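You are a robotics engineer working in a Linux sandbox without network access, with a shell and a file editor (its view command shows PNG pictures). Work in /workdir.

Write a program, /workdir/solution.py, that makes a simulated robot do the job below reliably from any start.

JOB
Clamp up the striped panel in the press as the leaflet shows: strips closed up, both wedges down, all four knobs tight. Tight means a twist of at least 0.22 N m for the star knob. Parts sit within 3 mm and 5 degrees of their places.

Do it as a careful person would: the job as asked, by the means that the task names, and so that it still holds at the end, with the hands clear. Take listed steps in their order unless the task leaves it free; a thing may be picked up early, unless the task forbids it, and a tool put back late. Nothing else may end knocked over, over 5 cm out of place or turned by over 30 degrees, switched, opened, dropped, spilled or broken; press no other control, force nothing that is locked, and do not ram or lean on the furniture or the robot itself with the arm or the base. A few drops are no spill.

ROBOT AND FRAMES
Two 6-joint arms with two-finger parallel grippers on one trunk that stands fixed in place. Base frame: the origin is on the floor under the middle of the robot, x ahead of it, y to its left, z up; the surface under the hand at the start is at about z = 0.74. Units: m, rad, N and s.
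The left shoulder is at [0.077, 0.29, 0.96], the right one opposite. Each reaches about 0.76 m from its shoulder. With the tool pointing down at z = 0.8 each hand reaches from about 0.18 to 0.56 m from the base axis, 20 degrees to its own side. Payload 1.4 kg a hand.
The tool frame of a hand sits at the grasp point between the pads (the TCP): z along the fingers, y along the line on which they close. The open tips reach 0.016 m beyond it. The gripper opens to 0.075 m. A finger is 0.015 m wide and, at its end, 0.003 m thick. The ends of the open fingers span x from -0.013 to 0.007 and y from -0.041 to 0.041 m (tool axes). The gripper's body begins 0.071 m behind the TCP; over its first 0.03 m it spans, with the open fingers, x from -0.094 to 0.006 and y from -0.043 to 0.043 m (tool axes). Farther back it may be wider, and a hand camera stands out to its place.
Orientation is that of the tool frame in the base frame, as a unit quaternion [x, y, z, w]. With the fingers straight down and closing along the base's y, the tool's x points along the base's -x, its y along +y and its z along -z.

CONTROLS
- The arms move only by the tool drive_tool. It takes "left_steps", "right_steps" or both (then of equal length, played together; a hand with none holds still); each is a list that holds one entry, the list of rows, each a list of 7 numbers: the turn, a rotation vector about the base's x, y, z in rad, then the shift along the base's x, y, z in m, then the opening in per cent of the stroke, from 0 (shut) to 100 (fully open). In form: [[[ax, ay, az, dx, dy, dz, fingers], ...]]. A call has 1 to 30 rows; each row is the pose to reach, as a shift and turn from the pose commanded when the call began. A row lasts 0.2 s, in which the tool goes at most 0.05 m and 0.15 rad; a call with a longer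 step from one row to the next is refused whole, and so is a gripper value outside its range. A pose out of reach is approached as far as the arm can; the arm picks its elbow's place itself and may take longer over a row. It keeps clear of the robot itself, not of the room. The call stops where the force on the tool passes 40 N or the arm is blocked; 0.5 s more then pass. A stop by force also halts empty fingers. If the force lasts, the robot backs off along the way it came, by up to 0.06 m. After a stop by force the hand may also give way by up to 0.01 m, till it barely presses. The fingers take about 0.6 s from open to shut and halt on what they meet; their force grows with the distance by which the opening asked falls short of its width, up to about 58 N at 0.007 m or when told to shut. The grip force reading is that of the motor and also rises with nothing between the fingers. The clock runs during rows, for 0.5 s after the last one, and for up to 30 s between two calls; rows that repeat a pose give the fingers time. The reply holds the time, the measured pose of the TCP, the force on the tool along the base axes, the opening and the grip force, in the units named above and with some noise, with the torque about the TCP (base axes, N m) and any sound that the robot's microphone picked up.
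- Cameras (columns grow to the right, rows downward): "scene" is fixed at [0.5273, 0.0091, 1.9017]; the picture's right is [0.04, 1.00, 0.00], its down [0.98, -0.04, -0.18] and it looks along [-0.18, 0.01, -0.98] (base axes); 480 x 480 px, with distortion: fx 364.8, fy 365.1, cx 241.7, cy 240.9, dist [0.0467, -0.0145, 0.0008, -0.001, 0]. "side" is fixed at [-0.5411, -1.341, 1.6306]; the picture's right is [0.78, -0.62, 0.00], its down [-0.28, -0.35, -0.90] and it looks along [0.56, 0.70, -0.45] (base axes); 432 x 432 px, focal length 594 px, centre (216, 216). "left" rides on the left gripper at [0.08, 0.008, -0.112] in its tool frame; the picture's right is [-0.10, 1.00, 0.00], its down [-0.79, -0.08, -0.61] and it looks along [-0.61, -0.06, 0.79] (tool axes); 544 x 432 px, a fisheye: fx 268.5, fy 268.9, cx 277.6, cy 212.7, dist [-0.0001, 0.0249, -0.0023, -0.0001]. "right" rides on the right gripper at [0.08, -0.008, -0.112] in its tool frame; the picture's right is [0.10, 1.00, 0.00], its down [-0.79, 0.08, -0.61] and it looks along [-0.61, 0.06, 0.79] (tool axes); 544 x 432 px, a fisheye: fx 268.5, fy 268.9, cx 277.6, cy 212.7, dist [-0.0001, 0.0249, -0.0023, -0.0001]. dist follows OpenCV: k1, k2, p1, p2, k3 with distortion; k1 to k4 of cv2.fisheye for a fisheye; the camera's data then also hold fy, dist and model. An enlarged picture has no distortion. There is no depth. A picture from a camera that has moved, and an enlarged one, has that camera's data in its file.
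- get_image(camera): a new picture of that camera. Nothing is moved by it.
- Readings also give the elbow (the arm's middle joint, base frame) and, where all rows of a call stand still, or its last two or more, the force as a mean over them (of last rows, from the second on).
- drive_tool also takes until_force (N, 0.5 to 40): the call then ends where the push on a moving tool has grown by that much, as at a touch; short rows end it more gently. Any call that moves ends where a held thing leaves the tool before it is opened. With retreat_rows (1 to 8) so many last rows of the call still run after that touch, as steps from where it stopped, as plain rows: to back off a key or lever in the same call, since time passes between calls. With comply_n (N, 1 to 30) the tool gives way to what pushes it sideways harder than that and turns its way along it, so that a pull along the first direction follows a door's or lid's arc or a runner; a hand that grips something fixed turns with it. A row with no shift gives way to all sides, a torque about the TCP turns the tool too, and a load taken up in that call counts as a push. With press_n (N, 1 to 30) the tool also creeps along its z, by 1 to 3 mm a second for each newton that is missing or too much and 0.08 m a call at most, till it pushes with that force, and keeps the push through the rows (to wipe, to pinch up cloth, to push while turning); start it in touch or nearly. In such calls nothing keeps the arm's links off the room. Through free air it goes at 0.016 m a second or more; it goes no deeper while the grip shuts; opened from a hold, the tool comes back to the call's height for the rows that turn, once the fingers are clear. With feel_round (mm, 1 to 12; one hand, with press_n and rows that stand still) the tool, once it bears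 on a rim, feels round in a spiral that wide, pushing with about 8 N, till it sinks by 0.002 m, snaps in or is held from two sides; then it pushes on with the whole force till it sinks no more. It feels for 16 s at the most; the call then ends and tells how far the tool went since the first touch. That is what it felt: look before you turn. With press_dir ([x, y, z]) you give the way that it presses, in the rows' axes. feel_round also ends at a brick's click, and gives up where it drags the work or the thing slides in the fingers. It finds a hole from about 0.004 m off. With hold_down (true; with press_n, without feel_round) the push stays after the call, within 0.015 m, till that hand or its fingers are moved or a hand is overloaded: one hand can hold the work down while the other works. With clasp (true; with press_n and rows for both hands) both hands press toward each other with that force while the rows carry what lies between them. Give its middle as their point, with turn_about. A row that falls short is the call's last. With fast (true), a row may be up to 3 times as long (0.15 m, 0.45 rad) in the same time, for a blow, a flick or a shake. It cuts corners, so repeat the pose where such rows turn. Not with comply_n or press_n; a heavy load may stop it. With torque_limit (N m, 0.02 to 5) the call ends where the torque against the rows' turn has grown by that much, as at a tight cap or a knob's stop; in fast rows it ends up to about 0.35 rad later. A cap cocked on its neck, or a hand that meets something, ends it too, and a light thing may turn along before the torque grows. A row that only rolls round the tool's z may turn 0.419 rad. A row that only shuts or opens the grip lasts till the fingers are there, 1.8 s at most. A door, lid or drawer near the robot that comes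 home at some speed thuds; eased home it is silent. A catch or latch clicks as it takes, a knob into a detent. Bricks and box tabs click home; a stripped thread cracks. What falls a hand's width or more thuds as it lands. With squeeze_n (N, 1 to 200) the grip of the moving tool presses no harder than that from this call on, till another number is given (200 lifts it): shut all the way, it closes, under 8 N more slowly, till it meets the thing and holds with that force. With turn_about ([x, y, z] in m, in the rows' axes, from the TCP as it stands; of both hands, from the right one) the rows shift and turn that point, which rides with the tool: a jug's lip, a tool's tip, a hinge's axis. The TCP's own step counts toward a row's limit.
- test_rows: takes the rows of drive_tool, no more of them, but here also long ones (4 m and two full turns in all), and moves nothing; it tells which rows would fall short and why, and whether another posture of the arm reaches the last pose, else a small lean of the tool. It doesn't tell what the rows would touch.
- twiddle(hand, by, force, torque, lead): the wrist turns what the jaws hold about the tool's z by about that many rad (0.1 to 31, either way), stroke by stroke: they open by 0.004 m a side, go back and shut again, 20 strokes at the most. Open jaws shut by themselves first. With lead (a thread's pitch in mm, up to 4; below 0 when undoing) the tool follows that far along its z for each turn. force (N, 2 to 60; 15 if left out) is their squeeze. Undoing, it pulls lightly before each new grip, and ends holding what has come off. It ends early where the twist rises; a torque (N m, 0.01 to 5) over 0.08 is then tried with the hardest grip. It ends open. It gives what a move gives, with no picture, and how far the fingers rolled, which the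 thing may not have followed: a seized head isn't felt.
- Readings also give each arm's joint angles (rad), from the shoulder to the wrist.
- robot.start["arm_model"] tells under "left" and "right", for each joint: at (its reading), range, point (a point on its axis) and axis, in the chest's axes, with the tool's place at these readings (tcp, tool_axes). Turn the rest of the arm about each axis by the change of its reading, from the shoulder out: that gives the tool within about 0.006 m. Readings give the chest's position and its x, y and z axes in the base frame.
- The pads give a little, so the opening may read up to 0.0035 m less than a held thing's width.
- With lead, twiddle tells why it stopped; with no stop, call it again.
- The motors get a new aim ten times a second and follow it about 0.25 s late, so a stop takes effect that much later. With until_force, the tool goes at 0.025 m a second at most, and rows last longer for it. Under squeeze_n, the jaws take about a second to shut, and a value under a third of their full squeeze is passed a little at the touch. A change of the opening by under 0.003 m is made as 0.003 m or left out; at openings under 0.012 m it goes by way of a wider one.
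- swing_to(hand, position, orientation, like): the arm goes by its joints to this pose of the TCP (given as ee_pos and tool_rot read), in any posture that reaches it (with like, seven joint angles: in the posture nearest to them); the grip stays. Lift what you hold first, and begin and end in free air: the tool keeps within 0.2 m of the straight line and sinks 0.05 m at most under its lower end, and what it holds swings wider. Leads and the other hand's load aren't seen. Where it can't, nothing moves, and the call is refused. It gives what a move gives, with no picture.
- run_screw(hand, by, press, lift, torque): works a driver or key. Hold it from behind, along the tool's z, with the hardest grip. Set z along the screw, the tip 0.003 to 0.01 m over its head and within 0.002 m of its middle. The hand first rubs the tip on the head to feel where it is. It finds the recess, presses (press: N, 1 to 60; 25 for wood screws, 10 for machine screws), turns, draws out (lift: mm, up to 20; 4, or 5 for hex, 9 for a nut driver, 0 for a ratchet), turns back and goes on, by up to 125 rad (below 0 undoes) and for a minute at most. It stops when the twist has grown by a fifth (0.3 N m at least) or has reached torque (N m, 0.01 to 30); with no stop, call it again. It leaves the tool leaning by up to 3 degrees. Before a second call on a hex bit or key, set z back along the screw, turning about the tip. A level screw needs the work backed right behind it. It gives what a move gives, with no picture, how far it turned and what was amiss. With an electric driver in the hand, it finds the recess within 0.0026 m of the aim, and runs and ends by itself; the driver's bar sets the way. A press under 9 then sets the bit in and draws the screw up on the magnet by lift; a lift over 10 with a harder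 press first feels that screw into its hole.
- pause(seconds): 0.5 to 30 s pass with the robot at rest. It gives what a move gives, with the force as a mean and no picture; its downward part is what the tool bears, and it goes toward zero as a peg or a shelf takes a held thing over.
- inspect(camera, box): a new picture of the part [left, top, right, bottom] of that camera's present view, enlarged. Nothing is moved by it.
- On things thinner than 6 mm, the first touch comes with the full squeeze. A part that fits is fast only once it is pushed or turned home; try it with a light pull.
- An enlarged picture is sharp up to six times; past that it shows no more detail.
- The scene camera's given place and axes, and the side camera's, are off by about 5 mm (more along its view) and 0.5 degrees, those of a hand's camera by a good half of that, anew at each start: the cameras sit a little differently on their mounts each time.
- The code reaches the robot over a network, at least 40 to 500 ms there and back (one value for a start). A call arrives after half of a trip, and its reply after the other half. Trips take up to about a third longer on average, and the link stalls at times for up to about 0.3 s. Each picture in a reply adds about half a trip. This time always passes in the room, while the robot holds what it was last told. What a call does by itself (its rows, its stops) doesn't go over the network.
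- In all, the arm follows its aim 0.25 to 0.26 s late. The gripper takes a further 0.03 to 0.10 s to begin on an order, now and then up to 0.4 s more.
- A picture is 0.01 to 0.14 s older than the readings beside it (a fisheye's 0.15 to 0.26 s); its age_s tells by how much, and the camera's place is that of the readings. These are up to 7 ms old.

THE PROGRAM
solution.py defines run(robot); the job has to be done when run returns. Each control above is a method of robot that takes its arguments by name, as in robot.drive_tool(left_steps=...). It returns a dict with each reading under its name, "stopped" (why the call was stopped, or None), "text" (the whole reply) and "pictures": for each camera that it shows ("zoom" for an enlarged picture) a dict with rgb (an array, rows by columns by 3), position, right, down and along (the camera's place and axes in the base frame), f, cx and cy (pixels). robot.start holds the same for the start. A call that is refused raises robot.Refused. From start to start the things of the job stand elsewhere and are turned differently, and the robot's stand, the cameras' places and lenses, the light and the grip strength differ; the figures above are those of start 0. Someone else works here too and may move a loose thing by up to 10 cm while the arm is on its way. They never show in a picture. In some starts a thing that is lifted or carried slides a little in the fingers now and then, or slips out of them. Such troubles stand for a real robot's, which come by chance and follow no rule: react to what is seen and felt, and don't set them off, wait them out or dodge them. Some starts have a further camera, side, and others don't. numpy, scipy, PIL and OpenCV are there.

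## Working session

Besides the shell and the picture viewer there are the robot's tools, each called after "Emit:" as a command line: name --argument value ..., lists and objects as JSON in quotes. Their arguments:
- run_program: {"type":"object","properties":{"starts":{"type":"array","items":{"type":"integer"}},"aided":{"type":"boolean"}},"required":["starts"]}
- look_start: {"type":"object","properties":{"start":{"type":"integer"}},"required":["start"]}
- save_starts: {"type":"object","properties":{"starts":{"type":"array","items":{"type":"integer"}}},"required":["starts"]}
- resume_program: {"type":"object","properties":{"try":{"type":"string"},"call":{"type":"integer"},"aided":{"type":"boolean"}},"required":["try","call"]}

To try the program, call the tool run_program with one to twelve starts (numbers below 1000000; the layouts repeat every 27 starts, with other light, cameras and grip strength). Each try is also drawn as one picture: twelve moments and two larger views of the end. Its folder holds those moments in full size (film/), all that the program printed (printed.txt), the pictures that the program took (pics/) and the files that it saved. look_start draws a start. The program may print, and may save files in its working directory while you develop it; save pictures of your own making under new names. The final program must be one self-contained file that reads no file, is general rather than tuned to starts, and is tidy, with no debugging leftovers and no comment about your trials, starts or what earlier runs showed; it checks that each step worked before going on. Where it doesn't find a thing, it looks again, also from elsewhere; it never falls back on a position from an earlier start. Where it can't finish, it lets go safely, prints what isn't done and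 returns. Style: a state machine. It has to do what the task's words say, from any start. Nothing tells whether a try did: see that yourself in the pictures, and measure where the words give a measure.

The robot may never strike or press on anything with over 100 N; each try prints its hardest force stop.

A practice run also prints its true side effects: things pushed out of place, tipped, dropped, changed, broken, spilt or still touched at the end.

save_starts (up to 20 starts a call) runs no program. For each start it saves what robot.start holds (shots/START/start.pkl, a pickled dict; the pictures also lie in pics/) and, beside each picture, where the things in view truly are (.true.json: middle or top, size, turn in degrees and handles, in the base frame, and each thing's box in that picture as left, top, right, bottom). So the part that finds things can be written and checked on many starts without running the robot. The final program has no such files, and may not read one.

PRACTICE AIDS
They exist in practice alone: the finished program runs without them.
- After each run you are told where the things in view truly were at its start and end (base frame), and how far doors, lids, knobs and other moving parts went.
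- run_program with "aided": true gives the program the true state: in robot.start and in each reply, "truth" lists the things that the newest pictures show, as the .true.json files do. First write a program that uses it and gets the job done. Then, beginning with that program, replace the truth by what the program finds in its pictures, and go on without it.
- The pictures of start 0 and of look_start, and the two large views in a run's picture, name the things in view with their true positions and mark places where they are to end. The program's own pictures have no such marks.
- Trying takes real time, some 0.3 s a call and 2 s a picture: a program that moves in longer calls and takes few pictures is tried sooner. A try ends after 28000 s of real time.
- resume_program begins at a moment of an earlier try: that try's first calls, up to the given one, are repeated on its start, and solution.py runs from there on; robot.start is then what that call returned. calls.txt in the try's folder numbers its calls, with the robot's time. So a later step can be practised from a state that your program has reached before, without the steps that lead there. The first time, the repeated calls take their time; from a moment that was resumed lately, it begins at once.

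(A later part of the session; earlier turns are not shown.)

```bash
cd /workdir && sed -n 1170,1740p final.py
```

```text
# How much wider than the thing the fingers open, the gap that the hand keeps from all else, and what that costs.
TAKING = [(0.016, 0.003, 0), (0.011, 0.0025, 2.5), (0.008, 0.0012, 4)]
BRUSHING = [(0.008, -0.0006, 8), (0.008, -0.002, 30)]
LEAVING = [(0.007, 0.002, 0), (0.003, 0.001, 2)]
# By how much a new grip has to be handier at the goal for it to be worth setting the thing down on the way.
DETOUR = 4
CLOSE = [190, 90, 370, 270]
# How a long part may lie on top of another thing: its turn, and the height of its lowest point.
ASLANT = [(0 * X, STRIP_HEIGHT)] + [(way * turn, 0) for turn in (0.45 * X, 0.07 * Y, 0.15 * Y, 0.25 * Y) for way in (1, -1)]
# A long part that is rolled this far off its edge falls flat.
TIPPING = 0.87


def likeness(kind, rest):
    """How many turns about the vertical leave the part alike."""
    return 1 if rest.tilt > 0 else {"knob": 24, "wedge": 1, "wide ash": 1}.get(kind, 2)


def pad_pose(point, heading, lean):
    """The tool's pose that puts the middle of the fingertips at the point."""
    R = tool_axes(heading, lean)
    return Pose(point - R @ PAD, R)


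class Grip:
    """A way to hold a thing in that rest: the tool's poses in its frame, one for each turn that leaves the thing alike.

    A rough grip serves only to bring the thing to a handier spot.
    """

    def __init__(self, kind, rest, point, heading, lean, cost, rough=False):
        self.tools = [rest.inv @ turn @ pad_pose(np.array(point), heading, lean) for turn in all_round((0, 0, 0), [Pose()], likeness(kind, rest))]
        self.cost, self.rough = cost + 0.5 * (LEANS + BACK_LEANS).index(lean), rough
        self.width = KNOB_WIDTH if kind == "knob" and rest.tilt == 0 else np.ptp(SHAPES[kind].corners @ self.tools[0].R[:, 1])


def upright_grips(kind):
    def short(by, heading, height):
        return -by * np.cos(heading), -by * np.sin(heading), height

    if kind == "knob":
        holds = [((0, 0, 0.0145), 0, 0), (short(0.003, 0, 0.017), 0, 10, True), (short(0.006, 0, 0.018), 0, 20, True)]
    elif kind == "wedge":
        holds = [((0, 0, 0.042), k * np.pi / 2, 9 * (k % 2)) for k in range(4)]
        holds += [(short(by, heading, height), heading, cost + 20 * abs(wrap(heading, np.pi / 2)), True) for heading in np.arange(64) * np.pi / 32
                  for by, height, cost in ((0, 0.043, 12), (0.004, 0.043, 16), (0.008, 0.044, 20), (0, 0.048, 28), (0.006, 0.048, 30), (0.009, 0.049, 36))]
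    else:
        end, headings = SHAPES[kind].high[0], (0, np.pi)[:3 - likeness(kind, Pose())]
        holds = [(short(end - by, heading, 0.012), heading, cost) for heading in headings for by, cost in ((0.087, 0), (0.069, 1.5), (0.051, 4))]
        holds += [(short(by * end, heading, height), heading, 10 + 8 * abs(by) + cost, True)
                  for heading in headings for by in (0.9, 0.75, 0, -0.3, -0.6, -0.75, -0.9) for height, cost in ((0.012, 0), (0.018, 8))]
    return [Grip(kind, Pose(), point, heading, lean, *terms) for point, heading, *terms in holds for lean in LEANS]


def edge_grips(kind, rest):
    """A long part on its edge is held by its top, which leaves room to lean it over."""
    end, top = SHAPES[kind].high[:2] * [1, 2]
    return [Grip(kind, rest, (by * end, 0, top - 0.003), heading, lean, 8 * by ** 2 + 10 * rough, rough)
            for heading in (0, np.pi) for by in np.arange(-3, 4) * 0.3 for lean in LEANS[:8] for rough in (False, True)]


def toppled_grips(kind, rest):
    """A grip is rough unless its jaws close along the line that the part has tipped over and its lean allows tipping it back."""
    grips = [Grip(kind, rest, (0, 0, height), way * np.pi / 2, lean, 5, True) for way, lean, height in product((1, -1), LEANS, (0.014, 0.019))]
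    for cost, height in enumerate((0.0155,) if kind == "knob" else (0.039, 0.0225, 0.006)):
        point = rest(height * Z)
        for way, lean, above in product((1, -1), LEANS + BACK_LEANS, (0, 0.004)):
            rough = not min(BACK_LEANS) <= lean + way * min(rest.tilt, np.pi / 2) <= max(LEANS)
            grips.append(Grip(kind, rest, (*point[:2], max(point[2], 0.012) + above), np.arccos(way), lean, cost + 500 * above, rough))
    return grips


def grips_for(kind, rest):
    grips = upright_grips(kind) if rest.tilt == 0 else toppled_grips(kind, rest) if kind in TOPPLED else edge_grips(kind, rest)
    return sorted(grips, key=lambda grip: grip.cost)


GRIPS = {kind: {rest: grips_for(kind, rest) for rest in RESTS[kind]} for kind in WEIGHT}


class Hold:
    """A grip as a hand can apply it to a thing at one pose: the tool's pose on the thing, and the one it comes in with."""

    def __init__(self, hand, grip, pose, tool, taking, opening, cost):
        self.hand, self.grip, self.pose, self.tool, self.taking, self.opening = hand, grip, pose, tool, taking, opening
        self.cost, self.total = cost, cost + grip.cost


class Cell:
    """The bench with what is known to be on it, and the two hands that work there."""

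    def __init__(self, robot):
        self.robot = robot
        self.hands = [Hand(robot, name) for name in SIDE]
        self.survey, self.things, self.press, self.wary = Survey(robot), [], None, True

    def lying_about(self):
        return [thing for thing in self.things if all(thing is not hand.held for hand in self.hands)]

    # ---- looking through a hand

    def look(self, hand, doubts=None, zoom=None, strict=True):
        """Match a picture from the hand to the things; correct their places, the grasp and the arm's errors.

        The things named in the doubts, and the held one, are searched for more widely if they fit poorly.
        A picture that fits poorly as a whole corrects nothing; in a strict look the held thing has to be seen.
        """
        hand.settle()
        views = [hand.picture()] + ([hand.picture(zoom)] if zoom else [])
        camera, spread = hand.camera_spread()
        tool, doubts = hand.tool, dict(doubts or {})
        items = {thing: Item(thing.shape, thing.pose, doubts.get(thing, thing.doubt), measured=thing.kind in MEASURED)
                 for thing in self.lying_about() if np.linalg.norm(thing.middle - camera.p) < 0.28 + thing.shape.radius}
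        if hand.held:
            pose = tool @ hand.grasp
            slip = np.block([[tool.R, skew(tool(PAD) - pose.p) @ tool.R], [np.zeros((3, 3)), tool.R]])
            doubts[hand.held] = slip @ hand.slip
            items[hand.held] = Item(hand.held.shape, pose, doubts[hand.held], rides=True)
        fingers = Item(hand_shape(hand.width), tool, rides=True, measured=False)
        match = Match(views, camera, spread, [*items.values(), fingers]).search()
        for thing, doubt in doubts.items():
            if items[thing].seen > 10:
                self.reconsider(match, thing, items[thing], doubt)
        fits = sum(item.seen * (item.agree - 0.45) for item in items.values() if not item.rides and item.seen > 10) >= 0
        if fits:
            hand.learn(match)
        for thing, item in items.items():
            item.found = item.seen > 10 and item.agree > 0.45 and (fits or item.rides)
            if item.found and item.rides:
                hand.grasp = tool.inv @ item.pose
            elif item.found and (thing in doubts or not thing.settled):
                thing.pose, thing.sighted = item.pose, thing.sighted or item.seen > 50
        if hand.held and (hand.width < EMPTY or strict and not (fits and items[hand.held].found)):
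            raise Trouble(f"the {hand.held.kind} is not seen in the fingers")
        return match, items

    def reconsider(self, match, thing, item, doubt):
        """Try other poses for a thing that fits poorly or may have fallen: farther off, in another rest, or aslant."""
        margin = 0.03 if thing.toppled else 0.12
        if thing.kind in TOPPLED and not thing.examined:
            if thing.kind == "wedge" and not thing.toppled:
                match.retry(item, [item.pose @ Pose.flat(0, 0, 0, k * np.pi / 2) for k in (1, 2, 3)], doubt * 0.5)
            if thing.toppled or item.quality < 0.6:
                match.retry(item, all_round(thing.place, RESTS[thing.kind]), lying(0.004, 0.25), margin)
        if item.agree < 0.55 or item.firm < 0.25 and not (item.rides and thing.kind == "wedge"):
            widest = doubt[:, np.linalg.norm(doubt[:3], axis=0).argmax()]
            match.retry(item, [item.start.nudged(k * widest) for k in (0, -2, 2)], doubt * (5 if item.rides else 2))
        if thing.kind not in TOPPLED and not item.rides and np.abs(self.press.pose.inv(thing.middle)[:2]).max() > 0.1:
            level = Pose.flat(*thing.middle[:2], BENCH, thing.pose.yaw)
            if thing.toppled or item.quality < 0.6:
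                match.retry(item, [level @ rest for rest in RESTS[thing.kind]], lying(0.005, 0.02), margin)
            if item.quality < 0.55:
                spread = np.kron(np.eye(2), level.R) @ loose(0.004, [0.15, 0.03, 0.02])
                match.retry(item, [level @ grounded(thing.shape, rot(turn)).shifted(up * Z) for turn, up in ASLANT], spread, 0.15)

    def measure(self, hand, thing, doubt, zoom=None):
        """Look for the thing through the hand and correct its pose."""
        match, items = self.look(hand, {thing: doubt}, zoom)
        thing.misses = 0 if items[thing].found else thing.misses + 1
        if thing.misses:
            raise Trouble(f"the {thing.kind} is not where it was expected")
        return match, items

    def view(self, place, height):
        """Bring a hand with open fingers to where its camera looks down on the place; gives that hand, if one can."""
        for lean, back in ((0.15, 0), (0.45, 0.02), (0.72, 0.05), (0.93, 0.08), (1.05, 0.12)):
            for hand, aside in product(sorted(self.hands, key=lambda hand: -hand.side * place[1]), (0, 0.4, -0.4)):
                heading = bearing(hand.side, place) + aside
                tool = pad_pose(place + height * Z - back * rot(heading * Z)[:, 0], heading, lean)
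                if self.reaches(hand, tool) and self.clearance(tool, STROKE) > 0.015:
                    hand.opening = STROKE
                    self.travel(hand, tool)
                    return hand
        return None

    def sight(self, thing, doubt):
        """Examine a thing from above, where nothing hides it."""
        hand = self.view(thing.place, 0.11)
        if hand is None:
            thing.misses += 1
            raise Trouble(f"no hand can look at a {thing.kind}")
        self.measure(hand, thing, lying(doubt, 0.003 / thing.shape.radius), hand.box_round(thing.middle, 150))
        thing.examined = True

    def search(self, kind, near):
        """Look over the bench through the hands, from that point outward, for a part that the scene camera misses."""
        shape, places = SHAPES[kind], self.press.pose(np.array([[x, y, 0] for x in (-0.1, 0.1) for y in np.arange(-0.48, 0.5, 0.16)]))
        for place in sorted(places, key=lambda place: np.linalg.norm(place - near)):
            hand = self.view(place, 0.17)
            if hand is None:
                continue
            match, items = self.look(hand)
            rivals, known = [], [thing for thing in self.things if thing.kind != "stranger"]
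            covers = [items[thing] for thing in known if thing in items] + match.items[-1:]
            for level in (0, RUNNER_TOP, PANEL_TOP):
                points = place + grid(0.13, 0.1, 0.003) + level * Z
                inside, borne = (np.any([thing.holds(points + h * Z) for thing in known], 0) for h in (0.005, -0.005))
                shifts = points[~inside & (borne | (level == 0))] - place
                for rest in RESTS[kind] if len(shifts) else ():
                    pose = sweep(match.views[0], match.camera, shape, all_round(place, [rest], int(1000 * shape.radius)), shifts)
                    for slide in [0] if kind in TOPPLED else np.arange(-4, 5) * 0.01:
                        rivals.append(Item(shape, pose @ Pose(slide * X), lying(0.003, 0.003 / shape.radius)))
                        others = [Item(item.shape, item.frame @ item.local, measured=False) for item in covers]
                        Match(match.views, match.camera, FIXED, [rivals[-1]] + others).search(2, 480)
            rivals = [item for item in rivals if all(thing.gap(shape, item.pose, 0.01) > 0.003 for thing in known if thing.kind == "leaflet")]
            best = max(rivals, key=lambda item: item.quality * min(item.seen / 40, 1), default=None)
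            if best and best.seen > 25 and best.agree > 0.7 and best.quality > 0.55 and self.confirm(Thing(kind, best.pose)):
                return
        raise Trouble(f"a {kind} is not to be found")

    def confirm(self, thing):
        """Count the thing among the known ones, in place of any stranger there, if a second look shows it too."""
        before = self.things
        self.things = [other for other in before if other.kind != "stranger" or not other.holds(thing.pose(thing.shape.skin)).any()] + [thing]
        try:
            self.sight(thing, 0.003)
        except Trouble:
            self.things = before
        return thing in self.things

    # ---- keeping clear

    @staticmethod
    def bodies(tool, width, held, grasp):
        return [(hand_shape(round(width, 3)), tool)] + ([(held.shape, tool @ grasp)] if held else [])

    def clearance(self, tool, width, held=None, grasp=None, ignore=(), beyond=0.02):
        """The least gap from the hand, and from what it holds, to the bench and the things on it."""
        bodies = self.bodies(tool, width, held, grasp)
        things = [thing for thing in self.lying_about() if thing is not held and thing not in ignore]
        gaps = [thing.gap(shape, pose, beyond) for shape, pose in bodies for thing in things]
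        return min([beyond] + gaps + [pose(shape.corners)[:, 2].min() - BENCH for shape, pose in bodies])

    def raised(self, hand, pose, height):
        """The pose lifted by the height, and drawn toward the shoulder if the arm needs that."""
        inward = unit((shoulder(hand.side) - pose.p) * [1, 1, 0])
        for back in (0, 0.1, 0.3, 0.6, 1.0):
            above = pose.shifted(height * (Z + back * inward))
            if hand.solve(above, -0.02) is not None:
                return above
        return None

    def route(self, hand, goal):
        """Joint angles up, across and down to the goal: well clear of everything, but for its two ends."""
        start, width = hand.tool, hand.width if hand.held else hand.opening

        def gaps(q):
            return self.clearance(hand.tool_at(q), width, hand.held, hand.grasp), hand.trunk_gap(q, hand.held, hand.grasp)

        def safe(q):
            tool = hand.tool_at(q)
            away = min(np.linalg.norm((tool.p - end.p)[:2]) + 0.1 * np.linalg.norm(end.twist_to(tool)[3:]) for end in (start, goal))
            lowest = min(pose(shape.corners)[:, 2].min() for shape, pose in self.bodies(tool, width, hand.held, hand.grasp))
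            gap, trunk = gaps(q)
            return gap >= min(0.018, needed + 0.15 * away) and trunk >= needed and lowest - BENCH >= min(0.052, away)
< truncated lines 256-333 >
...:
        """The next carry (thing, hold, hold at its end) toward one of the goals: straight there, or to a spot for a new grip."""
        grips = GRIPS[things[0].kind][things[0].rest]
        ends = [end for hand in self.hands for grip in grips if not grip.rough
                and (end := next(filter(None, (self.find_hold(hand, things[0], goal, grip, False) for goal in goals)), None))]

        def best(thing, pose, ends):
            """The cheapest (cost, hold, end) that takes the thing at the pose with the hand and grip of one of the ends."""
            found = (np.inf, None, None)
            for end in sorted(ends, key=lambda end: end.total):
                if end.total < found[0] and (hold := self.find_hold(end.hand, thing, pose, end.grip, True)):
                    found = min(found, (end.total + hold.cost, hold, end), key=lambda e: e[0])
            return found

        (_, hold, end), thing = min(((best(thing, thing.pose, ends), thing) for thing in things), key=lambda e: e[0][0])
        handy = DETOUR + min((other.total for other in ends), default=0)
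        if hold and end.total < handy:
            return thing, hold, end
        options = [(hold.cost + 2 * (end.total - DETOUR), 0, thing, hold, end)] if hold else []
        for thing in things:
            holds, found = self.best_holds(thing), 0
            for spot in self.free_spots(thing, thing.rest) if holds else ():
                first = next(((hold, end) for hold in holds if (end := self.find_hold(hold.hand, thing, spot, hold.grip, False))), None)
                onward = best(thing, spot, ends)[0] if first else np.inf
                if onward < np.inf:
                    hold, end = first
                    cost = hold.total + end.cost + 2 * onward + 10 * np.linalg.norm(spot.p - thing.pose.p)
                    options.append((cost, len(options), thing, hold, end))
                    if (found := found + (onward < handy)) == 6:
                        break
        return min(options)[2:] if options else None

    def free_spots(self, thing, rest):
        """Poses in that rest on the bench: the roomy ones, nearest first, and then tight ones where the thing is now."""
        others = [other for other in self.lying_about() if other is not thing]
        places = sorted((np.array([x, y, BENCH]) for x in np.arange(0.27, 0.63, 0.05) for y in np.arange(-0.45, 0.46, 0.05)),
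                        key=lambda place: np.linalg.norm(place - thing.pose.p) + 0.7 * np.linalg.norm(place - self.press.pose.p))
        yaws = np.arange(0, 2 * np.pi / likeness(thing.kind, rest) - 0.01, np.pi / 4)
        here = Pose.flat(*thing.middle[:2], BENCH, (thing.pose @ thing.rest.inv).yaw)
        shifts = sorted(product(np.arange(-3, 4) * 0.05, np.arange(-4, 5) * 0.012, [0]), key=np.linalg.norm)
        for level, room in [(Pose.flat(*place, yaw), 0.025) for place in places for yaw in yaws] + [(here @ Pose(d), 0.008) for d in shifts]:
            spot = level @ rest
            corners = spot(thing.shape.corners)
            if (depth_in(corners, self.survey.mat).min() > 0.02 and corners[:, 0].min() > 0.2
                    and all(other.gap(thing.shape, spot, room) >= room for other in others)):
                yield spot

    def pick(self, thing, hold):
        """Look at the thing from just above and take it; false if it lies otherwise than the hold was planned for."""
        hand, planned, rest, blind = hold.hand, thing.pose, thing.rest, hold.grip.rough and thing.kind in TOPPLED
        hand.opening = hold.opening
        self.travel(hand, (planned @ hold.taking).shifted(0.035 * Z))
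        _, items = self.look(hand) if blind else self.measure(hand, thing, lying(0.003, 0.002 / thing.shape.radius))
        thing.examined = True
        if thing.rest is not rest:
            return False
        if thing.kind == "knob" and not thing.toppled:
            back = Pose(R=thing.pose.R.T @ planned.R)
            hold.tool, hold.taking, planned = back @ hold.tool, back @ hold.taking, planned @ back.inv
        tool = thing.pose @ hold.taking
        for other, item in items.items():
            odd = item.quality < 0.48 if other is thing and not blind else item.seen > 60 and item.agree < 0.25
            if self.wary and odd and other.gap(hand_shape(hand.width), tool, 0.08) < 0.08:
                self.wary = False
                raise Trouble(f"a {other.kind} has been moved")
        change, reached = planned.twist_to(thing.pose), all(hand.solve(tool.shifted(h * Z), -0.01) is not None for h in (0, 0.02))
        if np.linalg.norm(change[:3]) > 0.005 or np.linalg.norm(change[3:]) > 0.3 or not reached:
            return False
        hand.move(tool.shifted(0.02 * Z), tool.shifted(0.008 * Z))
        hand.arrive(tool, tool.shifted(0.008 * Z))
        hand.set_opening(0)
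        if abs(hand.width - hold.grip.width + 0.0015) > (0.012 if hold.grip.rough or thing.toppled else 0.0035):
            raise Trouble(f"the fingers missed the {thing.kind}")
        grasp = hand.tool.inv @ thing.pose
        hand.held, hand.grasp = thing, Pose(grasp.p * [1, 0, 1] + hold.tool.inv.p * Y, hold.tool.inv.R)
        hand.slip = np.c_[SLIP, np.r_[0, 0, 0, 0.2 * hold.tool.R[2]]] if blind or thing.kind == "knob" else SLIP
        self.wary, thing.settled = True, False
        self.rise(hand, 0.025)
        if self.look(hand, zoom=CLOSE if thing.kind in TOPPLED else None, strict=False)[1][thing].agree > 0.7:
            hand.slip = 0.4 * hand.slip
        return True

    def release(self, hand, spare=0.010):
        hand.held.pose = hand.tool @ hand.grasp
        hand.held = None
        hand.set_opening(hand.width + spare)

    def hover(self, hand, pose, zoom=None):
        """Bring the held thing to the pose and see how it lies in the fingers; go on until the two agree."""
        thing = hand.held
        for _ in range(4):
            self.travel(hand, pose @ hand.grasp.inv)
            if not self.look(hand, zoom=zoom, strict=False)[1][thing].found:
                self.rise(hand, 0.02)
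                self.look(hand, zoom=zoom)
            elif np.linalg.norm((hand.tool @ hand.grasp)(thing.shape.corners) - pose(thing.shape.corners), axis=1).max() < 0.008:
                return
        raise Trouble(f"the {thing.kind} does not come to lie over its place")

    def set_down(self, hand, spot):
        """Set the held thing on the bench; from under one that leans there, the lower finger is drawn out sideways."""
        def level(pose):
            return spot.nudged(spot.twist_to(pose) * [1, 1, 0, 0, 0, 1])

        thing = hand.held
        self.travel(hand, spot.shifted(0.015 * Z) @ hand.grasp.inv)
        self.look(hand, zoom=CLOSE if thing.kind in TOPPLED else None, strict=False)
        aim = level(hand.tool @ hand.grasp)
        hand.move(*[aim.shifted(h * Z) @ hand.grasp.inv for h in (0.008, -0.001)], step=0.004, learn=0)
        self.release(hand, 0.02 if thing.kind in TOPPLED else 0.01)
        thing.pose, thing.sighted, thing.examined = level(thing.pose), False, False
        if thing.kind not in TOPPLED and (spot @ thing.rest.inv).tilt > 0.5:
            hand.move(hand.tool.shifted(0.022 * spot.R[:, 1]), step=0.005, learn=0)
            thing.pose, thing.groove_known = Pose.flat(*(thing.middle + 0.008 * spot.R[:, 1])[:2], BENCH, thing.pose.yaw), False
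        self.rise(hand, 0.035)

    def put_aside(self, hand):
        """Stand the held thing on the nearest free spot that the hand can reach with it."""
        thing = hand.held
        thing.pose = hand.tool @ hand.grasp
        for spot in self.free_spots(thing, thing.rest):
            for place in (spot @ turn for turn in all_round((0, 0, 0), [Pose()], likeness(thing.kind, thing.rest))):
                tool = place @ hand.grasp.inv
                if hand.solve(tool, 0.15) is not None and self.reaches(hand, tool) and self.clearance(tool.shifted(0.005 * Z), hand.width + 0.012) > 0.002:
                    return self.set_down(hand, place)
        drop = next(h for h in np.arange(0, 0.5, 0.002) if self.clearance(hand.tool.shifted(-h * Z), hand.width, thing, hand.grasp) < 0.001)
        hand.move(hand.tool.shifted(-drop * Z), learn=0)
        self.release(hand)

    def find_groove(self, strip):
        """Look at a long side of a wide ash strip, and turn its frame so that the groove lies at -y."""
        along = np.arange(-0.11, 0.11, 0.002)
        for offset, side in ((0.15, 1), (0.15, -1), (0.09, 1), (0.09, -1), (0.22, 1), (0.22, -1)):
            face = np.array([[(x, side * strip.shape.high[1], z) for x in along] for z in (0.0035, 0.0075, 0.009, 0.0105, 0.0148)])
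            point = strip.pose((0, side * offset, 0.075))
            stands = ((hand, pad_pose(point + 0.03 * unit((point - shoulder(hand.side)) * [1, 1, 0]), heading, lean))
                      for lean in (0.15, 0.45, 0.72) for hand in sorted(self.hands, key=lambda hand: -hand.side * point[1])
                      for heading in wrap(strip.pose.yaw, np.pi) + np.array([0, np.pi]))
            hand, tool = next(((hand, tool) for hand, tool in stands
                               if self.reaches(hand, tool) and self.clearance(tool, STROKE) > 0.015), (None, None))
            if hand is None:
                continue
            hand.opening = STROKE
            self.travel(hand, tool)
            match, items = self.measure(hand, strip, lying(0.003, 0.02), hand.box_round(strip.middle, 200))
            if strip.toppled:
                return
            shade = match.brightness(items[strip].local(face))
            shade = shade[:, ~np.isnan(shade).any(0)]
            if shade.shape[1] > 30:
                groove = np.median(shade[1:4].min(0) / shade[[0, 4]].mean(0))
                if not 0.85 < groove < 0.9:
                    if (groove < 0.85) == (side > 0):
                        strip.pose = strip.pose @ Pose.flat(0, 0, 0, np.pi)
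                    strip.groove_known = True
                    return
        raise Trouble("the groove of a wide ash strip cannot be seen")

    def draw_in(self, knob):
        """With the hand on its side, pinch the near rim of a knob that stands too far off for a grip, and draw it nearer."""
        hand = min(self.hands, key=lambda hand: np.linalg.norm(knob.pose.p - shoulder(hand.side)))

        def pinch(aside, lean, roll):
            """The tool's pose with its lower finger under the star, and the level way in which it points."""
            heading = bearing(hand.side, knob.pose.p) + aside
            R, ahead = tool_axes(heading, lean) @ rot(roll * Z), rot(heading * Z)[:, 0]
            return Pose(knob.pose(0.016 * Z) - 0.008 * ahead - 0.016 * R[:, 2], R), ahead

        def fits(tool, ahead):
            way = [tool.shifted(-back * ahead) for back in (0, 0.03, 0.06, 0.09)]
            return all(self.reaches(hand, tool) and self.clearance(tool, PINCH, ignore=[knob]) > 0.001 for tool in way)

        stand = next((stand for stand in product((0, 0.2, -0.2, 0.4, -0.4), (1.2, 1.1), (np.pi / 2, -np.pi / 2)) if fits(*pinch(*stand))), None)
        if stand is None:
            raise Trouble("a knob is out of reach")
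        (tool, ahead), hand.opening = pinch(*stand), PINCH
        self.travel(hand, tool.shifted(0.015 * Z - 0.03 * ahead))
        for above in (0.004, 0.001):
            self.measure(hand, knob, lying(0.002, 0.1), hand.box_round(knob.middle, 180))
            tool, ahead = pinch(*stand)
            hand.move(tool.shifted(above * Z - 0.018 * ahead), step=0.004)
        hand.arrive(tool, tool.shifted(above * Z - 0.018 * ahead))
        hand.set_opening(0)
        if hand.width > 0.005:
            hand.move(tool.shifted(0.006 * Z - 0.01 * ahead), tool.shifted(0.006 * Z - 0.055 * ahead), tool.shifted(-0.06 * ahead), learn=0)
            knob.pose = knob.pose.shifted(-0.06 * ahead)
        hand.set_opening(PINCH)
        hand.move(hand.tool.shifted(0.002 * Z - 0.03 * ahead))
        knob.sighted = knob.examined = False
        self.sight(knob, 0.005)

    def next_carry(self, things, goal):
        """A carry toward the goal for one of the things, or else one that helps a toppled thing up."""
        standing = [thing for thing in things if not thing.toppled]
        carry = self.plan(standing, [goal]) if standing else None
        thing = next((thing for thing in things if thing.toppled), None)
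        if carry or thing is None:
            return carry
        turns = [-min(thing.rest.tilt, np.pi / 2) * Y] if thing.kind in TOPPLED else [TIPPING * X, -TIPPING * X]
        return self.plan([thing], [spot for turn in turns for spot in self.free_spots(thing, grounded(thing.shape, rot(turn) @ thing.rest.R))])

    def fetch(self, things, goal):
        """Take one of the things so that it can go to the goal; gives the hand and the thing's pose there."""
        for _ in range(12):
            for thing in things:
                if thing.kind == "wide ash" and not thing.groove_known and not thing.toppled:
                    self.find_groove(thing)
            carry = self.next_carry(things, goal)
            thing, hold, end = carry or (things[0], None, None)
            if not thing.examined and (carry is None or hold.grip.rough or thing.toppled):
                self.sight(thing, 0.003)
            elif carry is None and thing.kind == "knob" and not thing.toppled:
                self.draw_in(thing)
            elif carry is None:
                break
            else:
                if self.pick(thing, hold):
                    hand, there, things = hold.hand, end.pose @ end.tool @ hold.tool.inv, [thing]
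                    if hand.solve(there @ hand.grasp.inv, -0.04) is None:
                        self.put_aside(hand)
                    elif end.pose is goal:
                        return hand, there
                    else:
                        self.set_down(hand, there)
        raise Trouble(f"no way to bring a {things[0].kind} to its place")


# ---------------------------------------------------------------- the steps of the job

# From the fence toward the robot: each strip's kind, the width of its top and its turn (a wide ash has its groove at -y).
PANEL = [("wide ash", 0.036, -1), ("narrow walnut", 0.020, -1), ("narrow ash", 0.026, -1), ("wide walnut", 0.028, -1),
         ("narrow ash", 0.026, -1), ("narrow walnut", 0.020, -1), ("wide ash", 0.036, 1)]
STRIP_X = FENCE_X - np.cumsum([width for _, width, _ in PANEL]) + [width / 2 for _, width, _ in PANEL]
PANEL_END_X = FENCE_X - sum(width for _, width, _ in PANEL)
# How far short of its place each strip is left until the wedges go in, and by how much more it may be.
SHORT = [(0.008, 0.004)] * 4 + [(0.007, 0.002), (0.0043, 0.0012), (0.0024, 0.0007)]
WEDGE_X, WEDGE_DOWN, WEDGE_SLOPE, WEDGE_OPEN = -0.0984, 0.0228, 0.007 / 0.045, 0.044
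BLOCK_X, BLOCK_TOP = -0.1085, 0.047
THREAD_START, LEAD = 0.0772, 0.00125 / (2 * np.pi)
```

```bash
cd /workdir && sed -n 1740,2260p final.py
```

```text
THREAD_START, LEAD = 0.0772, 0.00125 / (2 * np.pi)
KNOB_GRIP, KNOB_OPEN, TURN_STEP = np.array([0, 0, 0.0155]), 0.052, 0.125
FREE_RUN, TIGHT = 34.0, 0.37


class Press(Cell):
    """The things that can be done at the press, each checked through a hand's camera."""

    def __init__(self, robot):
        super().__init__(robot)
        self.placed = []

    def spare(self, kind):
        """The parts of that kind that may be used next: one that was left lying in the press goes before all others."""
        things = [thing for thing in self.things if thing.kind == kind and thing not in self.placed]
        return [thing for thing in things if thing.off_bench] or things

    def in_press(self, kind):
        return [thing for thing in self.placed if thing.kind.endswith(kind)]

    def handiest(self):
        return sorted(self.hands, key=lambda hand: hand.parked)

    @staticmethod
    def sits(thing, goal, shift, turn):
        """Whether the thing's top lies that near to where it belongs, along and about the goal's axes."""
        top = Pose(thing.shape.high[2] * Z)
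        off = top.twist_to(goal.inv @ thing.pose @ top)
        return np.all(np.abs(off) <= np.r_[shift, turn])

    def accept(self, thing, goal, shift, turn):
        if not self.sits(thing, goal, shift, turn):
            raise Trouble(f"the {thing.kind} does not sit right")
        self.placed.append(thing)

    def calibrate(self, hand):
        """Find the fingers in the camera's picture, then look at the press from three sides."""
        hand.find_fingers()
        for heading, lean, x, y in ((-0.5, 0.3, -0.03, 0.06), (0.3, 0.6, 0.0, 0.0), (-1.4, 0.45, -0.07, 0.05)):
            pose = pad_pose(self.press.pose((x, y * hand.side, 0.16)), heading * hand.side, lean)
            if hand.solve(pose) is not None:
                self.travel(hand, pose)
                self.look(hand)

    def misplaced(self):
        """Look over the finished work from both sides, and name the parts that are off their places."""
        press, off = self.press.pose, set()
        for hand in self.handiest():
            stands = (pad_pose(press((x, 0.07 * hand.side, 0.13)), -0.5 * hand.side, lean) for x in (-0.06, -0.09) for lean in (0.45, 0.3, 0.6))
            tool = next((tool for tool in stands if self.reaches(hand, tool)), None)
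            if tool is None:
                continue
            self.travel(hand, tool)
            wedge = self.in_press("wedge")[hand.side > 0]
            with suppress(Trouble):
                self.sight_wedge(hand, wedge, 0.002)
            if not self.sits(wedge, self.wedge_place(hand.side), [0.003, 0.003, 0.004], [0.09] * 3):
                off.add(wedge.kind)
            off |= {thing.kind for thing, item in self.look(hand)[1].items() if thing in self.placed and item.seen > 50 and item.agree < 0.3}
        return sorted(off)

    # ---- strips

    def lay_strip(self, k):
        """Lay the strip on the runners, short of its place: its near end goes in first, against the side rail."""
        kind, _, way = PANEL[k]
        x = min(STRIP_X[k] - (0.017 if k == len(PANEL) - 1 else 0.025), -0.04)
        hand, goal = self.fetch(self.spare(kind), self.press.pose @ Pose.flat(x, 0, RUNNER_TOP, way * np.pi / 2))
        strip = hand.held
        near = unit(((goal @ hand.grasp.inv).R[:, 0]) * [1, 1, 0])
        dipped = goal.nudged(np.r_[0.002 * Z, 0.07 * np.cross(Z, near)], goal.p + 0.068 * near)
        above = dipped.shifted(0.022 * Z - 0.004 * near)
        for push in (0.003, 0.005, 0.007):
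            self.hover(hand, above)
            poses = [dipped.shifted(-0.004 * near), dipped.shifted(push * near), dipped.shifted(push * near), goal.shifted(push * near)]
            hand.move(*[pose @ hand.grasp.inv for pose in poses], step=0.004, learn=0)
            if (hand.tool @ hand.grasp).p[2] < goal.p[2] + 0.008:
                break
            hand.move(above @ hand.grasp.inv, learn=0)
        else:
            raise Trouble("a strip does not go down between the rails")
        self.release(hand, 0.006)
        strip.pose = goal
        self.rise(hand, 0.04)
        self.measure(hand, strip, lying(0.002, 0.01))
        self.accept(strip, goal, [0.008, 0.01, 0.003], [0.12, 0.03, 0.08])

    def get_behind(self, k):
        """Bring both fingertips over the runners behind the strip; gives the hand, its pose there and with the strip home."""
        strip, press = self.placed[k], self.press.pose
        point = np.array([STRIP_X[k] - PANEL[k][1] / 2 - 0.012, 0, RUNNER_TOP + 0.0135])
        stands = ((hand, press @ pad_pose(point, 0, lean)) for lean in (0.35, 0.5, 0.62) for hand in self.handiest())
        hand, home = next(((hand, home) for hand, home in stands if self.reaches(hand, home.shifted(0.01 * X))), (None, None))
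        if hand is None:
            raise Trouble("no hand reaches the fence")
        back = STRIP_X[k] - strip.shape.high[1] - press.inv(strip.pose(strip.shape.corners))[:, 0].min()
        start = home.shifted(-(max(back, 0) + 0.008) * press.R[:, 0])
        hand.opening = 0.05
        self.travel(hand, start.shifted(0.03 * Z))
        return hand, start, home

    def strip_place(self, k, short=0.0):
        press = self.press.pose
        return press @ Pose.flat(STRIP_X[k] - short, 0, RUNNER_TOP, np.sign(wrap(self.placed[k].pose.yaw - press.yaw)) * np.pi / 2)

    def sight_strips(self, hand, k, short):
        """Measure the strip, which should lie about that far short of its place and have pushed on those ahead."""
        for j, strip in enumerate(self.placed[:k + 1]):
            strip.pose = self.strip_place(j, short if j == k else min(short, self.slack(j).mean()))
        self.measure(hand, strip, lying(0.003, 0.01))
        return self.slack(k)

    def close_strip(self, k):
        """Push the strip onto those ahead in short strokes; the panel's last way to the fence is left to the wedges."""
        hand, start, home = self.get_behind(k)
        self.measure(hand, self.placed[k], loose(0.0015, [0.02, 0.015, 0.01]))
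        if not self.sits(self.placed[k], self.strip_place(k, self.slack(k).mean()), [0.004, 0.003, 0.0035], [0.15, 0.025, 0.08]):
            return False
        hand.move(start)
        ahead, (short, leeway) = self.press.pose.R[:, 0], SHORT[k]
        aim, drag = home.shifted(-(short + 0.002) * ahead), 0.4 * sum(strip.weight for strip in self.placed[:k])
        for _ in range(12):
            hand.move(aim, step=0.006, force=np.r_[drag * ahead, 0, 0, 0], learn=0)
            felt = max((home.p - hand.tool.p) @ ahead, 0)
            hand.move(aim.shifted(-0.012 * ahead), step=0.012, learn=0)
            right, left = self.sight_strips(hand, k, felt)
            if max(right, left) < short + leeway:
                break
            skew_by = np.clip((right - left) / (2 * SLOT_Y), -0.015, 0.015)
            aim = aim.nudged(0.8 * np.r_[max((right + left) / 2 - short, 0) * ahead, skew_by * Z], aim(PAD))
        self.rise(hand, 0.04)
        return self.sight_strips(hand, k, (right + left) / 2).max() < short + leeway + 0.001

    def slack(self, k):
        """How far the strip lies short of its place, at the right and at the left wedge."""
        ends = self.press.pose.inv(self.placed[k].pose(np.outer([-1, 1], SLOT_Y * X)))
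        return STRIP_X[k] - ends[np.argsort(ends[:, 1]), 0]

    # ---- wedges

    def wedge_place(self, side, above=0.0):
        """A wedge's pose against its block, that far above its place."""
        return self.press.pose @ Pose((WEDGE_X - WEDGE_SLOPE * above, side * SLOT_Y, WEDGE_DOWN + above))

    def wedge_height(self, wedge):
        return wedge.pose(wedge.shape.high * Z)[2] - wedge.shape.high[2] - BENCH - WEDGE_DOWN

    def sight_wedge(self, hand, wedge, doubt):
        """Measure how far the wedge stands above its place."""
        spread = loose([0.0002, 0.001, doubt], [0.015, 0.003, 0.004])
        spread[:3, 2] -= WEDGE_SLOPE * doubt * self.press.pose.R[:, 0]
        self.measure(hand, wedge, spread, hand.box_round(wedge.middle, 180))
        return self.wedge_height(wedge)

    def set_wedge(self, side):
        """Hang the wedge's thin end into the middle of its slot and let it slide down."""
        hand, _ = self.fetch(self.spare("wedge"), self.wedge_place(side, 0.016))
        wedge = hand.held
        slack = np.clip(self.slack(len(PANEL) - 1)[int(side > 0)], 0, 0.004)
        entry = self.press.pose @ Pose(((BLOCK_X + PANEL_END_X - slack) / 2 - 0.0035, side * SLOT_Y, PANEL_TOP + 0.004))
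        self.hover(hand, entry.shifted(0.012 * Z), CLOSE)
        drift = np.zeros(3)
        for attempt in range(10):
            aim = entry.shifted(-drift)
            if attempt:
                hand.move(aim.shifted(0.012 * Z) @ hand.grasp.inv, step=0.006, learn=0)
            hand.move(aim @ hand.grasp.inv, step=0.004, learn=0)
            self.look(hand, zoom=CLOSE)
            miss = ((hand.tool @ hand.grasp).p - entry.p) * [1, 1, 0]
            drift += 0.6 * miss
            if np.abs(miss).max() < 0.0008 + 0.0002 * attempt:
                hand.move(aim.shifted(-0.014 * Z) @ hand.grasp.inv, step=0.004, learn=0)
                self.look(hand, zoom=CLOSE)
                if (hand.tool @ hand.grasp).p[2] < BENCH + BLOCK_TOP - 0.003:
                    break
        else:
            raise Trouble("a wedge does not enter its slot")
        self.release(hand, 0.008)
        wedge.pose, wedge.settled = self.wedge_place(side, 0.005), True
        for attempt in range(5):
            self.rise(hand, 0.025)
            place = self.wedge_place(side, self.sight_wedge(hand, wedge, 0.004))
            if self.sits(wedge, place, [0.003, 0.0014, 0.003], [0.04, 0.1, 0.06]) or attempt == 4:
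                break
            hand = self.straighten(wedge, place)
            wedge.pose = place
        self.accept(wedge, place, [0.003, 0.003, 0.003], [0.08, 0.1, 0.08])

    def straighten(self, wedge, place):
        """Shut the fingers on a loose wedge's flanks, which brings it into line with them, and let go; gives the hand."""
        stands = ((hand, place @ pad_pose(0.042 * Z, 0, lean)) for hand in self.handiest() for lean in LEANS[:6])
        hand, tool = next(((hand, tool) for hand, tool in stands
                           if self.reaches(hand, tool) and self.clearance(tool, WEDGE_OPEN, ignore=[wedge]) > 0.001), (None, None))
        if hand is None:
            raise Trouble("no hand can straighten a wedge")
        hand.opening = WEDGE_OPEN
        self.travel(hand, tool.shifted(0.022 * Z))
        self.look(hand)
        hand.move(tool.shifted(0.008 * Z))
        hand.arrive(tool, tool.shifted(0.008 * Z))
        hand.set_opening(0)
        hand.set_opening(WEDGE_OPEN)
        return hand

    def tap_wedge(self, wedge, height):
        """Tap the wedge down with the fingertips, a little deeper each time, until it stands no higher than that."""
        top = wedge.pose((0.001, 0, 0.045))
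        poses = [Pose(top, tool_axes(heading, lean)) @ Pose((0, 0, -0.0155)) for lean in (0.45, 0.3, 0.15, 0) for heading in (0, -0.4, 0.4)]
        hand, tool = next(((hand, tool) for tool in poses for hand in self.handiest()
                           if self.reaches(hand, tool) and hand.can_push(tool, np.r_[-15 * Z, 0, 0, 0])), (None, None))
        if hand is None:
            raise Trouble("no hand can tap a wedge")
        hand.opening = 0.016
        self.travel(hand, tool.shifted(0.016 * Z))
        first = now = self.sight_wedge(hand, wedge, 0.003)
        depth = -0.001
        while now > height:
            if depth > first - now + 0.04:
                raise Trouble("a wedge does not go down")
            hand.move(tool.shifted(-depth * Z), tool.shifted(-depth * Z), tool.shifted((0.016 + now - first) * Z), step=0.008, learn=0)
            before, now = now, self.sight_wedge(hand, wedge, 0.0015)
            depth += np.clip(0.3 * now, 0.0007, 0.002) * (1 if before - now < 0.002 else 0.5)
        self.rise(hand, 0.02)

    def settle_panel(self):
        """With the wedges down, the strips lie at their places for good."""
        for k, strip in enumerate(self.placed[:len(PANEL)]):
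            strip.pose, strip.settled = self.strip_place(k, 0.0007), True

    # ---- bars and knobs

    def slip_over_studs(self, hand, on_top, holes):
        """Lower the held thing's holes over the studs; if it stays on top, lift it and try a little to one side."""
        def sunk():
            return (on_top(holes) - (hand.tool @ hand.grasp)(holes))[:, 2].min()

        self.hover(hand, on_top.shifted(0.012 * Z), CLOSE)
        drift = np.zeros(3)
        for attempt in range(16):
            wanted = on_top.shifted(min(attempt // 2, 5) * 0.0002 * RANDOM.normal(size=3) * [1, 1, 0])
            aim = wanted.shifted(-drift)
            hand.move(*[aim.shifted(h * Z) @ hand.grasp.inv for h in (0.004, -0.009)], step=0.003, learn=0)
            drift += 0.35 * ((hand.tool @ hand.grasp).p - wanted.p) * [1, 1, 0]
            if sunk() > 0.0035:
                self.look(hand, zoom=CLOSE)
                if sunk() > 0.004:
                    return
            hand.move(aim.shifted(0.012 * Z) @ hand.grasp.inv, step=0.004, learn=0)
            self.look(hand, zoom=CLOSE)
        raise Trouble(f"the {hand.held.kind} does not go over the stud")

    def set_bar(self, side):
        hand, goal = self.fetch(self.spare("bar"), self.press.pose @ Pose.flat(0, side * STUD_Y, PANEL_TOP))
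        bar = hand.held
        self.slip_over_studs(hand, goal.shifted((STUD_TOP - PANEL_TOP) * Z), np.outer([-1, 1], STUD_X * X))
        hand.move(goal.shifted(0.003 * Z) @ hand.grasp.inv, step=0.004, learn=0)
        self.release(hand, 0.008)
        bar.pose = goal
        self.rise(hand, 0.04)
        self.measure(hand, bar, loose([0.001, 0.001, 0.003], [0.02, 0.02, 0.005]))
        self.accept(bar, goal, [0.004, 0.003, 0.005], [0.1, 0.04, 0.03])
        bar.pose, bar.settled = goal, True

    def start_knob(self, stud):
        hand, goal = self.fetch(self.spare("knob"), self.press.pose @ Pose(stud + THREAD_START * Z))
        knob = hand.held
        self.slip_over_studs(hand, goal.shifted((STUD_TOP - THREAD_START) * Z), np.zeros((1, 3)))
        hand.follow([hand.q], learn=0)
        self.release(hand, 0.012)
        knob.pose = Pose.flat(*goal.p, knob.pose.yaw)
        self.rise(hand, 0.03)
        self.measure(hand, knob, loose([0.0007, 0.0007, 0.002], [0.02, 0.02, 0.3]), CLOSE)
        self.accept(knob, Pose.flat(*goal.p, knob.pose.yaw), [0.003, 0.003, 0.0035], [0.12, 0.12, 1])
        knob.pose, knob.stud, knob.settled = Pose.flat(*goal.p, knob.pose.yaw), goal.p, True

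    def widest_stroke(self, knob):
        """The hand, its lean and its longest clockwise run of headings round the knob."""
        point = np.r_[knob.stud[:2], BENCH + BAR_TOP] + KNOB_GRIP

        def elbow(hand, tool):
            """The elbow's bend at that pose, or 0 where the hand does not fit."""
            q = hand.solve(tool, 0.03)
            fits = (q is not None and hand.solve(tool.shifted(0.02 * Z), 0.02) is not None and hand.trunk_gap(q) > 0.008
                    and self.clearance(tool, KNOB_OPEN, ignore=[knob], beyond=0.006) > 0.004)
            return q[2] if fits else 0

        options = []
        for hand in self.hands:
            headings = bearing(hand.side, point) + np.arange(15, -16, -1) * TURN_STEP
            for lean in LEANS:
                bends = np.array([elbow(hand, pad_pose(point, heading, lean)) for heading in headings])
                for least, worth in ((0.75, 1), (0.6, 0.65), (0.45, 0.3)):
                    ends = np.flatnonzero(np.diff(np.r_[0, bends > least, 0])).reshape(-1, 2)
                    worth *= (1 - 0.4 * abs(lean)) * (1 - 0.1 * hand.parked)
                    options += [((b - a - 1) * worth, hand, lean, headings[a:b]) for a, b in ends if b - a > 2]
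        if not options:
            raise Trouble("no hand can turn a knob")
        return max(options, key=lambda option: option[0])[1:]

    def sight_knob(self, hand, knob, tool):
        """Look at the knob from over the tool's pose; gives how much higher it stands than its turns have brought it."""
        counted = knob.pose = Pose.flat(*knob.stud[:2], max(knob.stud[2] - knob.turned * LEAD, BENCH + BAR_TOP), knob.pose.yaw)
        for height in (0.02, 0.035):
            self.travel(hand, self.raised(hand, tool, height) or tool.shifted(0.02 * Z))
            if self.look(hand, {knob: np.diag([0, 0, 0.0015, 0, 0, 0.3])[:, [2, 5]]}, CLOSE)[1][knob].found:
                break
        behind = knob.pose.p[2] - counted.p[2]
        knob.pose = Pose.flat(*counted.p, knob.pose.yaw)
        return behind

    def twist_knob(self, hand, knob, tools):
        """Turn the gripped knob through the tool's poses and give the twist, in N m, that is felt at the end."""
        path, before = [hand.solve(tool, -0.04) for tool in tools], hand.tool
        try:
            hand.follow(path + path[-1:] * 3, force=np.r_[-2 * Z, 0, 0, 0], ramp=min(len(path), 2), learn=0)
        finally:
            turned = -np.unwrap([0] + [before.twist_to(tool)[5] for tool in tools[:-1] + [hand.tool]])[-1]
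            knob.turned, knob.pose = knob.turned + turned, knob.pose.nudged(np.r_[0, 0, 0, 0, 0, -turned])
            knob.pose.p[2] = max(knob.stud[2] - knob.turned * LEAD, BENCH + BAR_TOP)
        return (hand.moment + np.cross(hand.tool.p - knob.pose.p, hand.force))[2]

    def screw(self, knob, until=np.inf):
        """Turn the knob in strokes until it has made that many rad or is tight; small steps near its seat."""
        hand, lean, headings = self.widest_stroke(knob)

        def tools(headings):
            return [pad_pose(knob.pose(KNOB_GRIP), heading, lean) for heading in headings]

        def swing(first, last):
            run = headings[min(first, last):max(first, last) + 1][::1 if last > first else -1]
            path = [hand.solve(tool, -0.04) for tool in tools(run)]
            hand.follow(path + path[-1:] * 3, learn=0)

        at, tight, hand.opening = len(headings) // 2, 0, KNOB_OPEN
        middle, = tools([headings[at]])
        self.sight_knob(hand, knob, middle)
        hand.move(middle.shifted(0.008 * Z), step=0.005)
        hand.arrive(middle, middle.shifted(0.008 * Z))
        while knob.turned < min(until, 2 * FREE_RUN) and tight < 2:
            swing(at, 0)
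            hand.set_opening(0)
            if abs(hand.width - KNOB_WIDTH + 0.0015) > 0.005:
                raise Trouble("the fingers missed a knob")
            at = 0
            while at + 1 < len(headings) and knob.turned < until and tight < 2:
                free = (FREE_RUN - knob.turned) / TURN_STEP if knob.twist < 0.15 else 0
                steps = int(max(free + 1, 3 if knob.twist < 0.15 else 2 if knob.twist < TIGHT else 1))
                felt = self.twist_knob(hand, knob, tools(headings[at + 1:at + 1 + steps]))
                if free > 0:
                    knob.drag.append(felt)
                at, knob.twist = min(at + steps, len(headings) - 1), felt - np.clip(np.median(knob.drag), 0, 0.15)
                tight = tight + 1 + (knob.twist >= 1.5 * TIGHT) if knob.twist >= TIGHT else 0
            hand.set_opening(KNOB_OPEN)
        swing(at, len(headings) // 2)
        behind = self.sight_knob(hand, knob, tools([headings[len(headings) // 2]])[0])
        if behind > 0.003:
            knob.turned = max(knob.turned - behind / LEAD, 0)
            raise Trouble("a knob does not come down")
        return tight >= 2


# ---------------------------------------------------------------- the state machine

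class State(Enum):
    SURVEY = auto()
    CALIBRATE = auto()
    SEARCH = auto()
    LAY_STRIP = auto()
    CLOSE_STRIP = auto()
    SET_WEDGE = auto()
    DRIVE_WEDGES = auto()
    SET_BAR = auto()
    START_KNOB = auto()
    RUN_DOWN = auto()
    TIGHTEN = auto()
    CHECK = auto()
    RECOVER = auto()
    GIVE_UP = auto()
    END = auto()


STUDS = [np.array([e * STUD_X, s * STUD_Y, 0]) for e in (1, -1) for s in (-1, 1)]
ORDER = [kind for kind, _, _ in PANEL] + ["wedge"] * 2 + ["bar"] * 2 + ["knob"] * 4
# After so many troubles in a row the job is given up; after so many misses a part counts as lost.
PATIENCE, LOST = 10, 2


class Job(Press):
    def __init__(self, robot):
        super().__init__(robot)
        self.uncalibrated, self.closed, self.driven, self.tight = list(self.hands), 0, False, []
        self.troubles, self.last_seen = [], {}

    def steps_left(self):
        """The states whose work is not yet done, in their order, each with what is lacking."""
        strips, knobs = len(self.in_press("ash") + self.in_press("walnut")), self.in_press("knob")
        steps = [(self.uncalibrated, State.CALIBRATE, "finding the hands"),
                 (self.closed < strips, State.CLOSE_STRIP, "closing up the strips"),
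                 (len(knobs) < 4 and not self.spare(ORDER[len(self.placed)]), State.SEARCH, "finding the next part"),
                 (strips < len(PANEL), State.LAY_STRIP, "laying the strips"),
                 (len(self.in_press("wedge")) < 2, State.SET_WEDGE, "setting the wedges"),
                 (not self.driven, State.DRIVE_WEDGES, "pushing the wedges down"),
                 (len(self.in_press("bar")) < 2, State.SET_BAR, "laying the bars"),
                 (len(knobs) < 4, State.START_KNOB, "putting on the knobs"),
                 (any(knob.turned < FREE_RUN and knob.twist < TIGHT for knob in knobs), State.RUN_DOWN, "running the knobs down"),
                 (len(self.tight) < 8, State.TIGHTEN, "tightening the knobs"),
                 (True, State.CHECK, "the last check")]
        return {state: work for due, state, work in steps if due}

    def on_survey(self):
        for hand in self.hands:
            if self.press is None:
                hand.park()
            self.retire(hand)
        if self.press is None:
            self.press = self.survey.find_press()
        else:
            self.survey.photograph(self.press)
        loose_before = [thing for thing in self.things if thing.weight and thing not in self.placed]
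        self.survey.doubted += [thing.place for thing in loose_before if thing.misses or thing.examined]
        kept = self.placed + [thing for thing in loose_before if thing.off_bench and thing.misses < LOST]
        self.things = [self.press] + kept + self.survey.find_loose(self.press, kept)
        for thing in loose_before:
            if all(other.kind != thing.kind or np.linalg.norm(other.place - thing.place) > 0.02 for other in self.things):
                self.last_seen[thing.kind] = thing.place

    def on_search(self):
        """Look again for the part that is needed next: from above, and then through the hands."""
        kind = ORDER[len(self.placed)]
        self.on_survey()
        if not self.spare(kind):
            self.search(kind, self.last_seen.get(kind, self.press.pose.p))

    def on_calibrate(self):
        self.calibrate(self.uncalibrated[0])
        self.uncalibrated.pop(0)

    def on_lay_strip(self):
        self.lay_strip(self.closed)

    def on_close_strip(self):
        if not self.close_strip(self.closed):
            self.placed.pop()
            raise Trouble("a strip does not close up")
        self.closed += 1

    def on_set_wedge(self):
        self.set_wedge((-1, 1)[len(self.in_press("wedge"))])

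    def on_drive_wedges(self):
        for height in (0.005, 0.001):
            for wedge in self.in_press("wedge"):
                if self.wedge_height(wedge) > height:
                    self.tap_wedge(wedge, height)
        self.settle_panel()
        self.driven = True

    def on_set_bar(self):
        self.set_bar((-1, 1)[len(self.in_press("bar"))])

    def on_start_knob(self):
        self.start_knob(STUDS[len(self.in_press("knob"))])

    def on_run_down(self):
        self.screw(next(knob for knob in self.in_press("knob")[::-1] if knob.turned < FREE_RUN and knob.twist < TIGHT), FREE_RUN)

    def on_tighten(self):
        """Go round the knobs twice, since each one shifts the load on its partner."""
        knob = self.in_press("knob")[len(self.tight) % 4]
        if not self.screw(knob):
            raise Trouble("a knob does not get tight")
        self.tight.append(knob)

    def on_check(self):
        off = self.misplaced()
        for hand in self.hands:
            self.retire(hand)
        print("not done: out of place is a " + " and a ".join(off) if off else "done: strips closed up, both wedges down, all four knobs tight")
        return State.END

    def let_go(self):
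        """Put down what is still held, and free the fingers."""
        for hand in self.hands:
            if hand.held and hand.width > EMPTY:
                self.rise(hand, BENCH + 0.12 - hand.tool.p[2])
                self.put_aside(hand)
            if hand.held:
                hand.held.misses, hand.held = LOST, None
            if hand.opening < hand.width:
                hand.set_opening(hand.width + 0.012)

    def on_recover(self):
        self.let_go()
        return State.SURVEY

    def on_give_up(self):
        print(f"not done: {', '.join(self.steps_left().values())} ({self.troubles[-1]})")
        self.let_go()
        for hand in self.hands:
            self.retire(hand)
        return State.END

    def run(self, state=State.SURVEY):
        while state is not State.END:
            try:
                before, after = state, getattr(self, "on_" + state.name.lower())()
                state = after or next(iter(self.steps_left()))
                if before not in (State.SURVEY, State.SEARCH, State.RECOVER):
                    self.troubles = []
            except Trouble as trouble:
                self.troubles.append(trouble)
                if state is State.GIVE_UP:
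                    return
                state = State.RECOVER if len(self.troubles) < PATIENCE else State.GIVE_UP


def run(robot):
    Job(robot).run()
```

```bash
cd /workdir && cmp final.py solution.py && cp final.py tmp/final_v7.py
```

```text
(no output)
```

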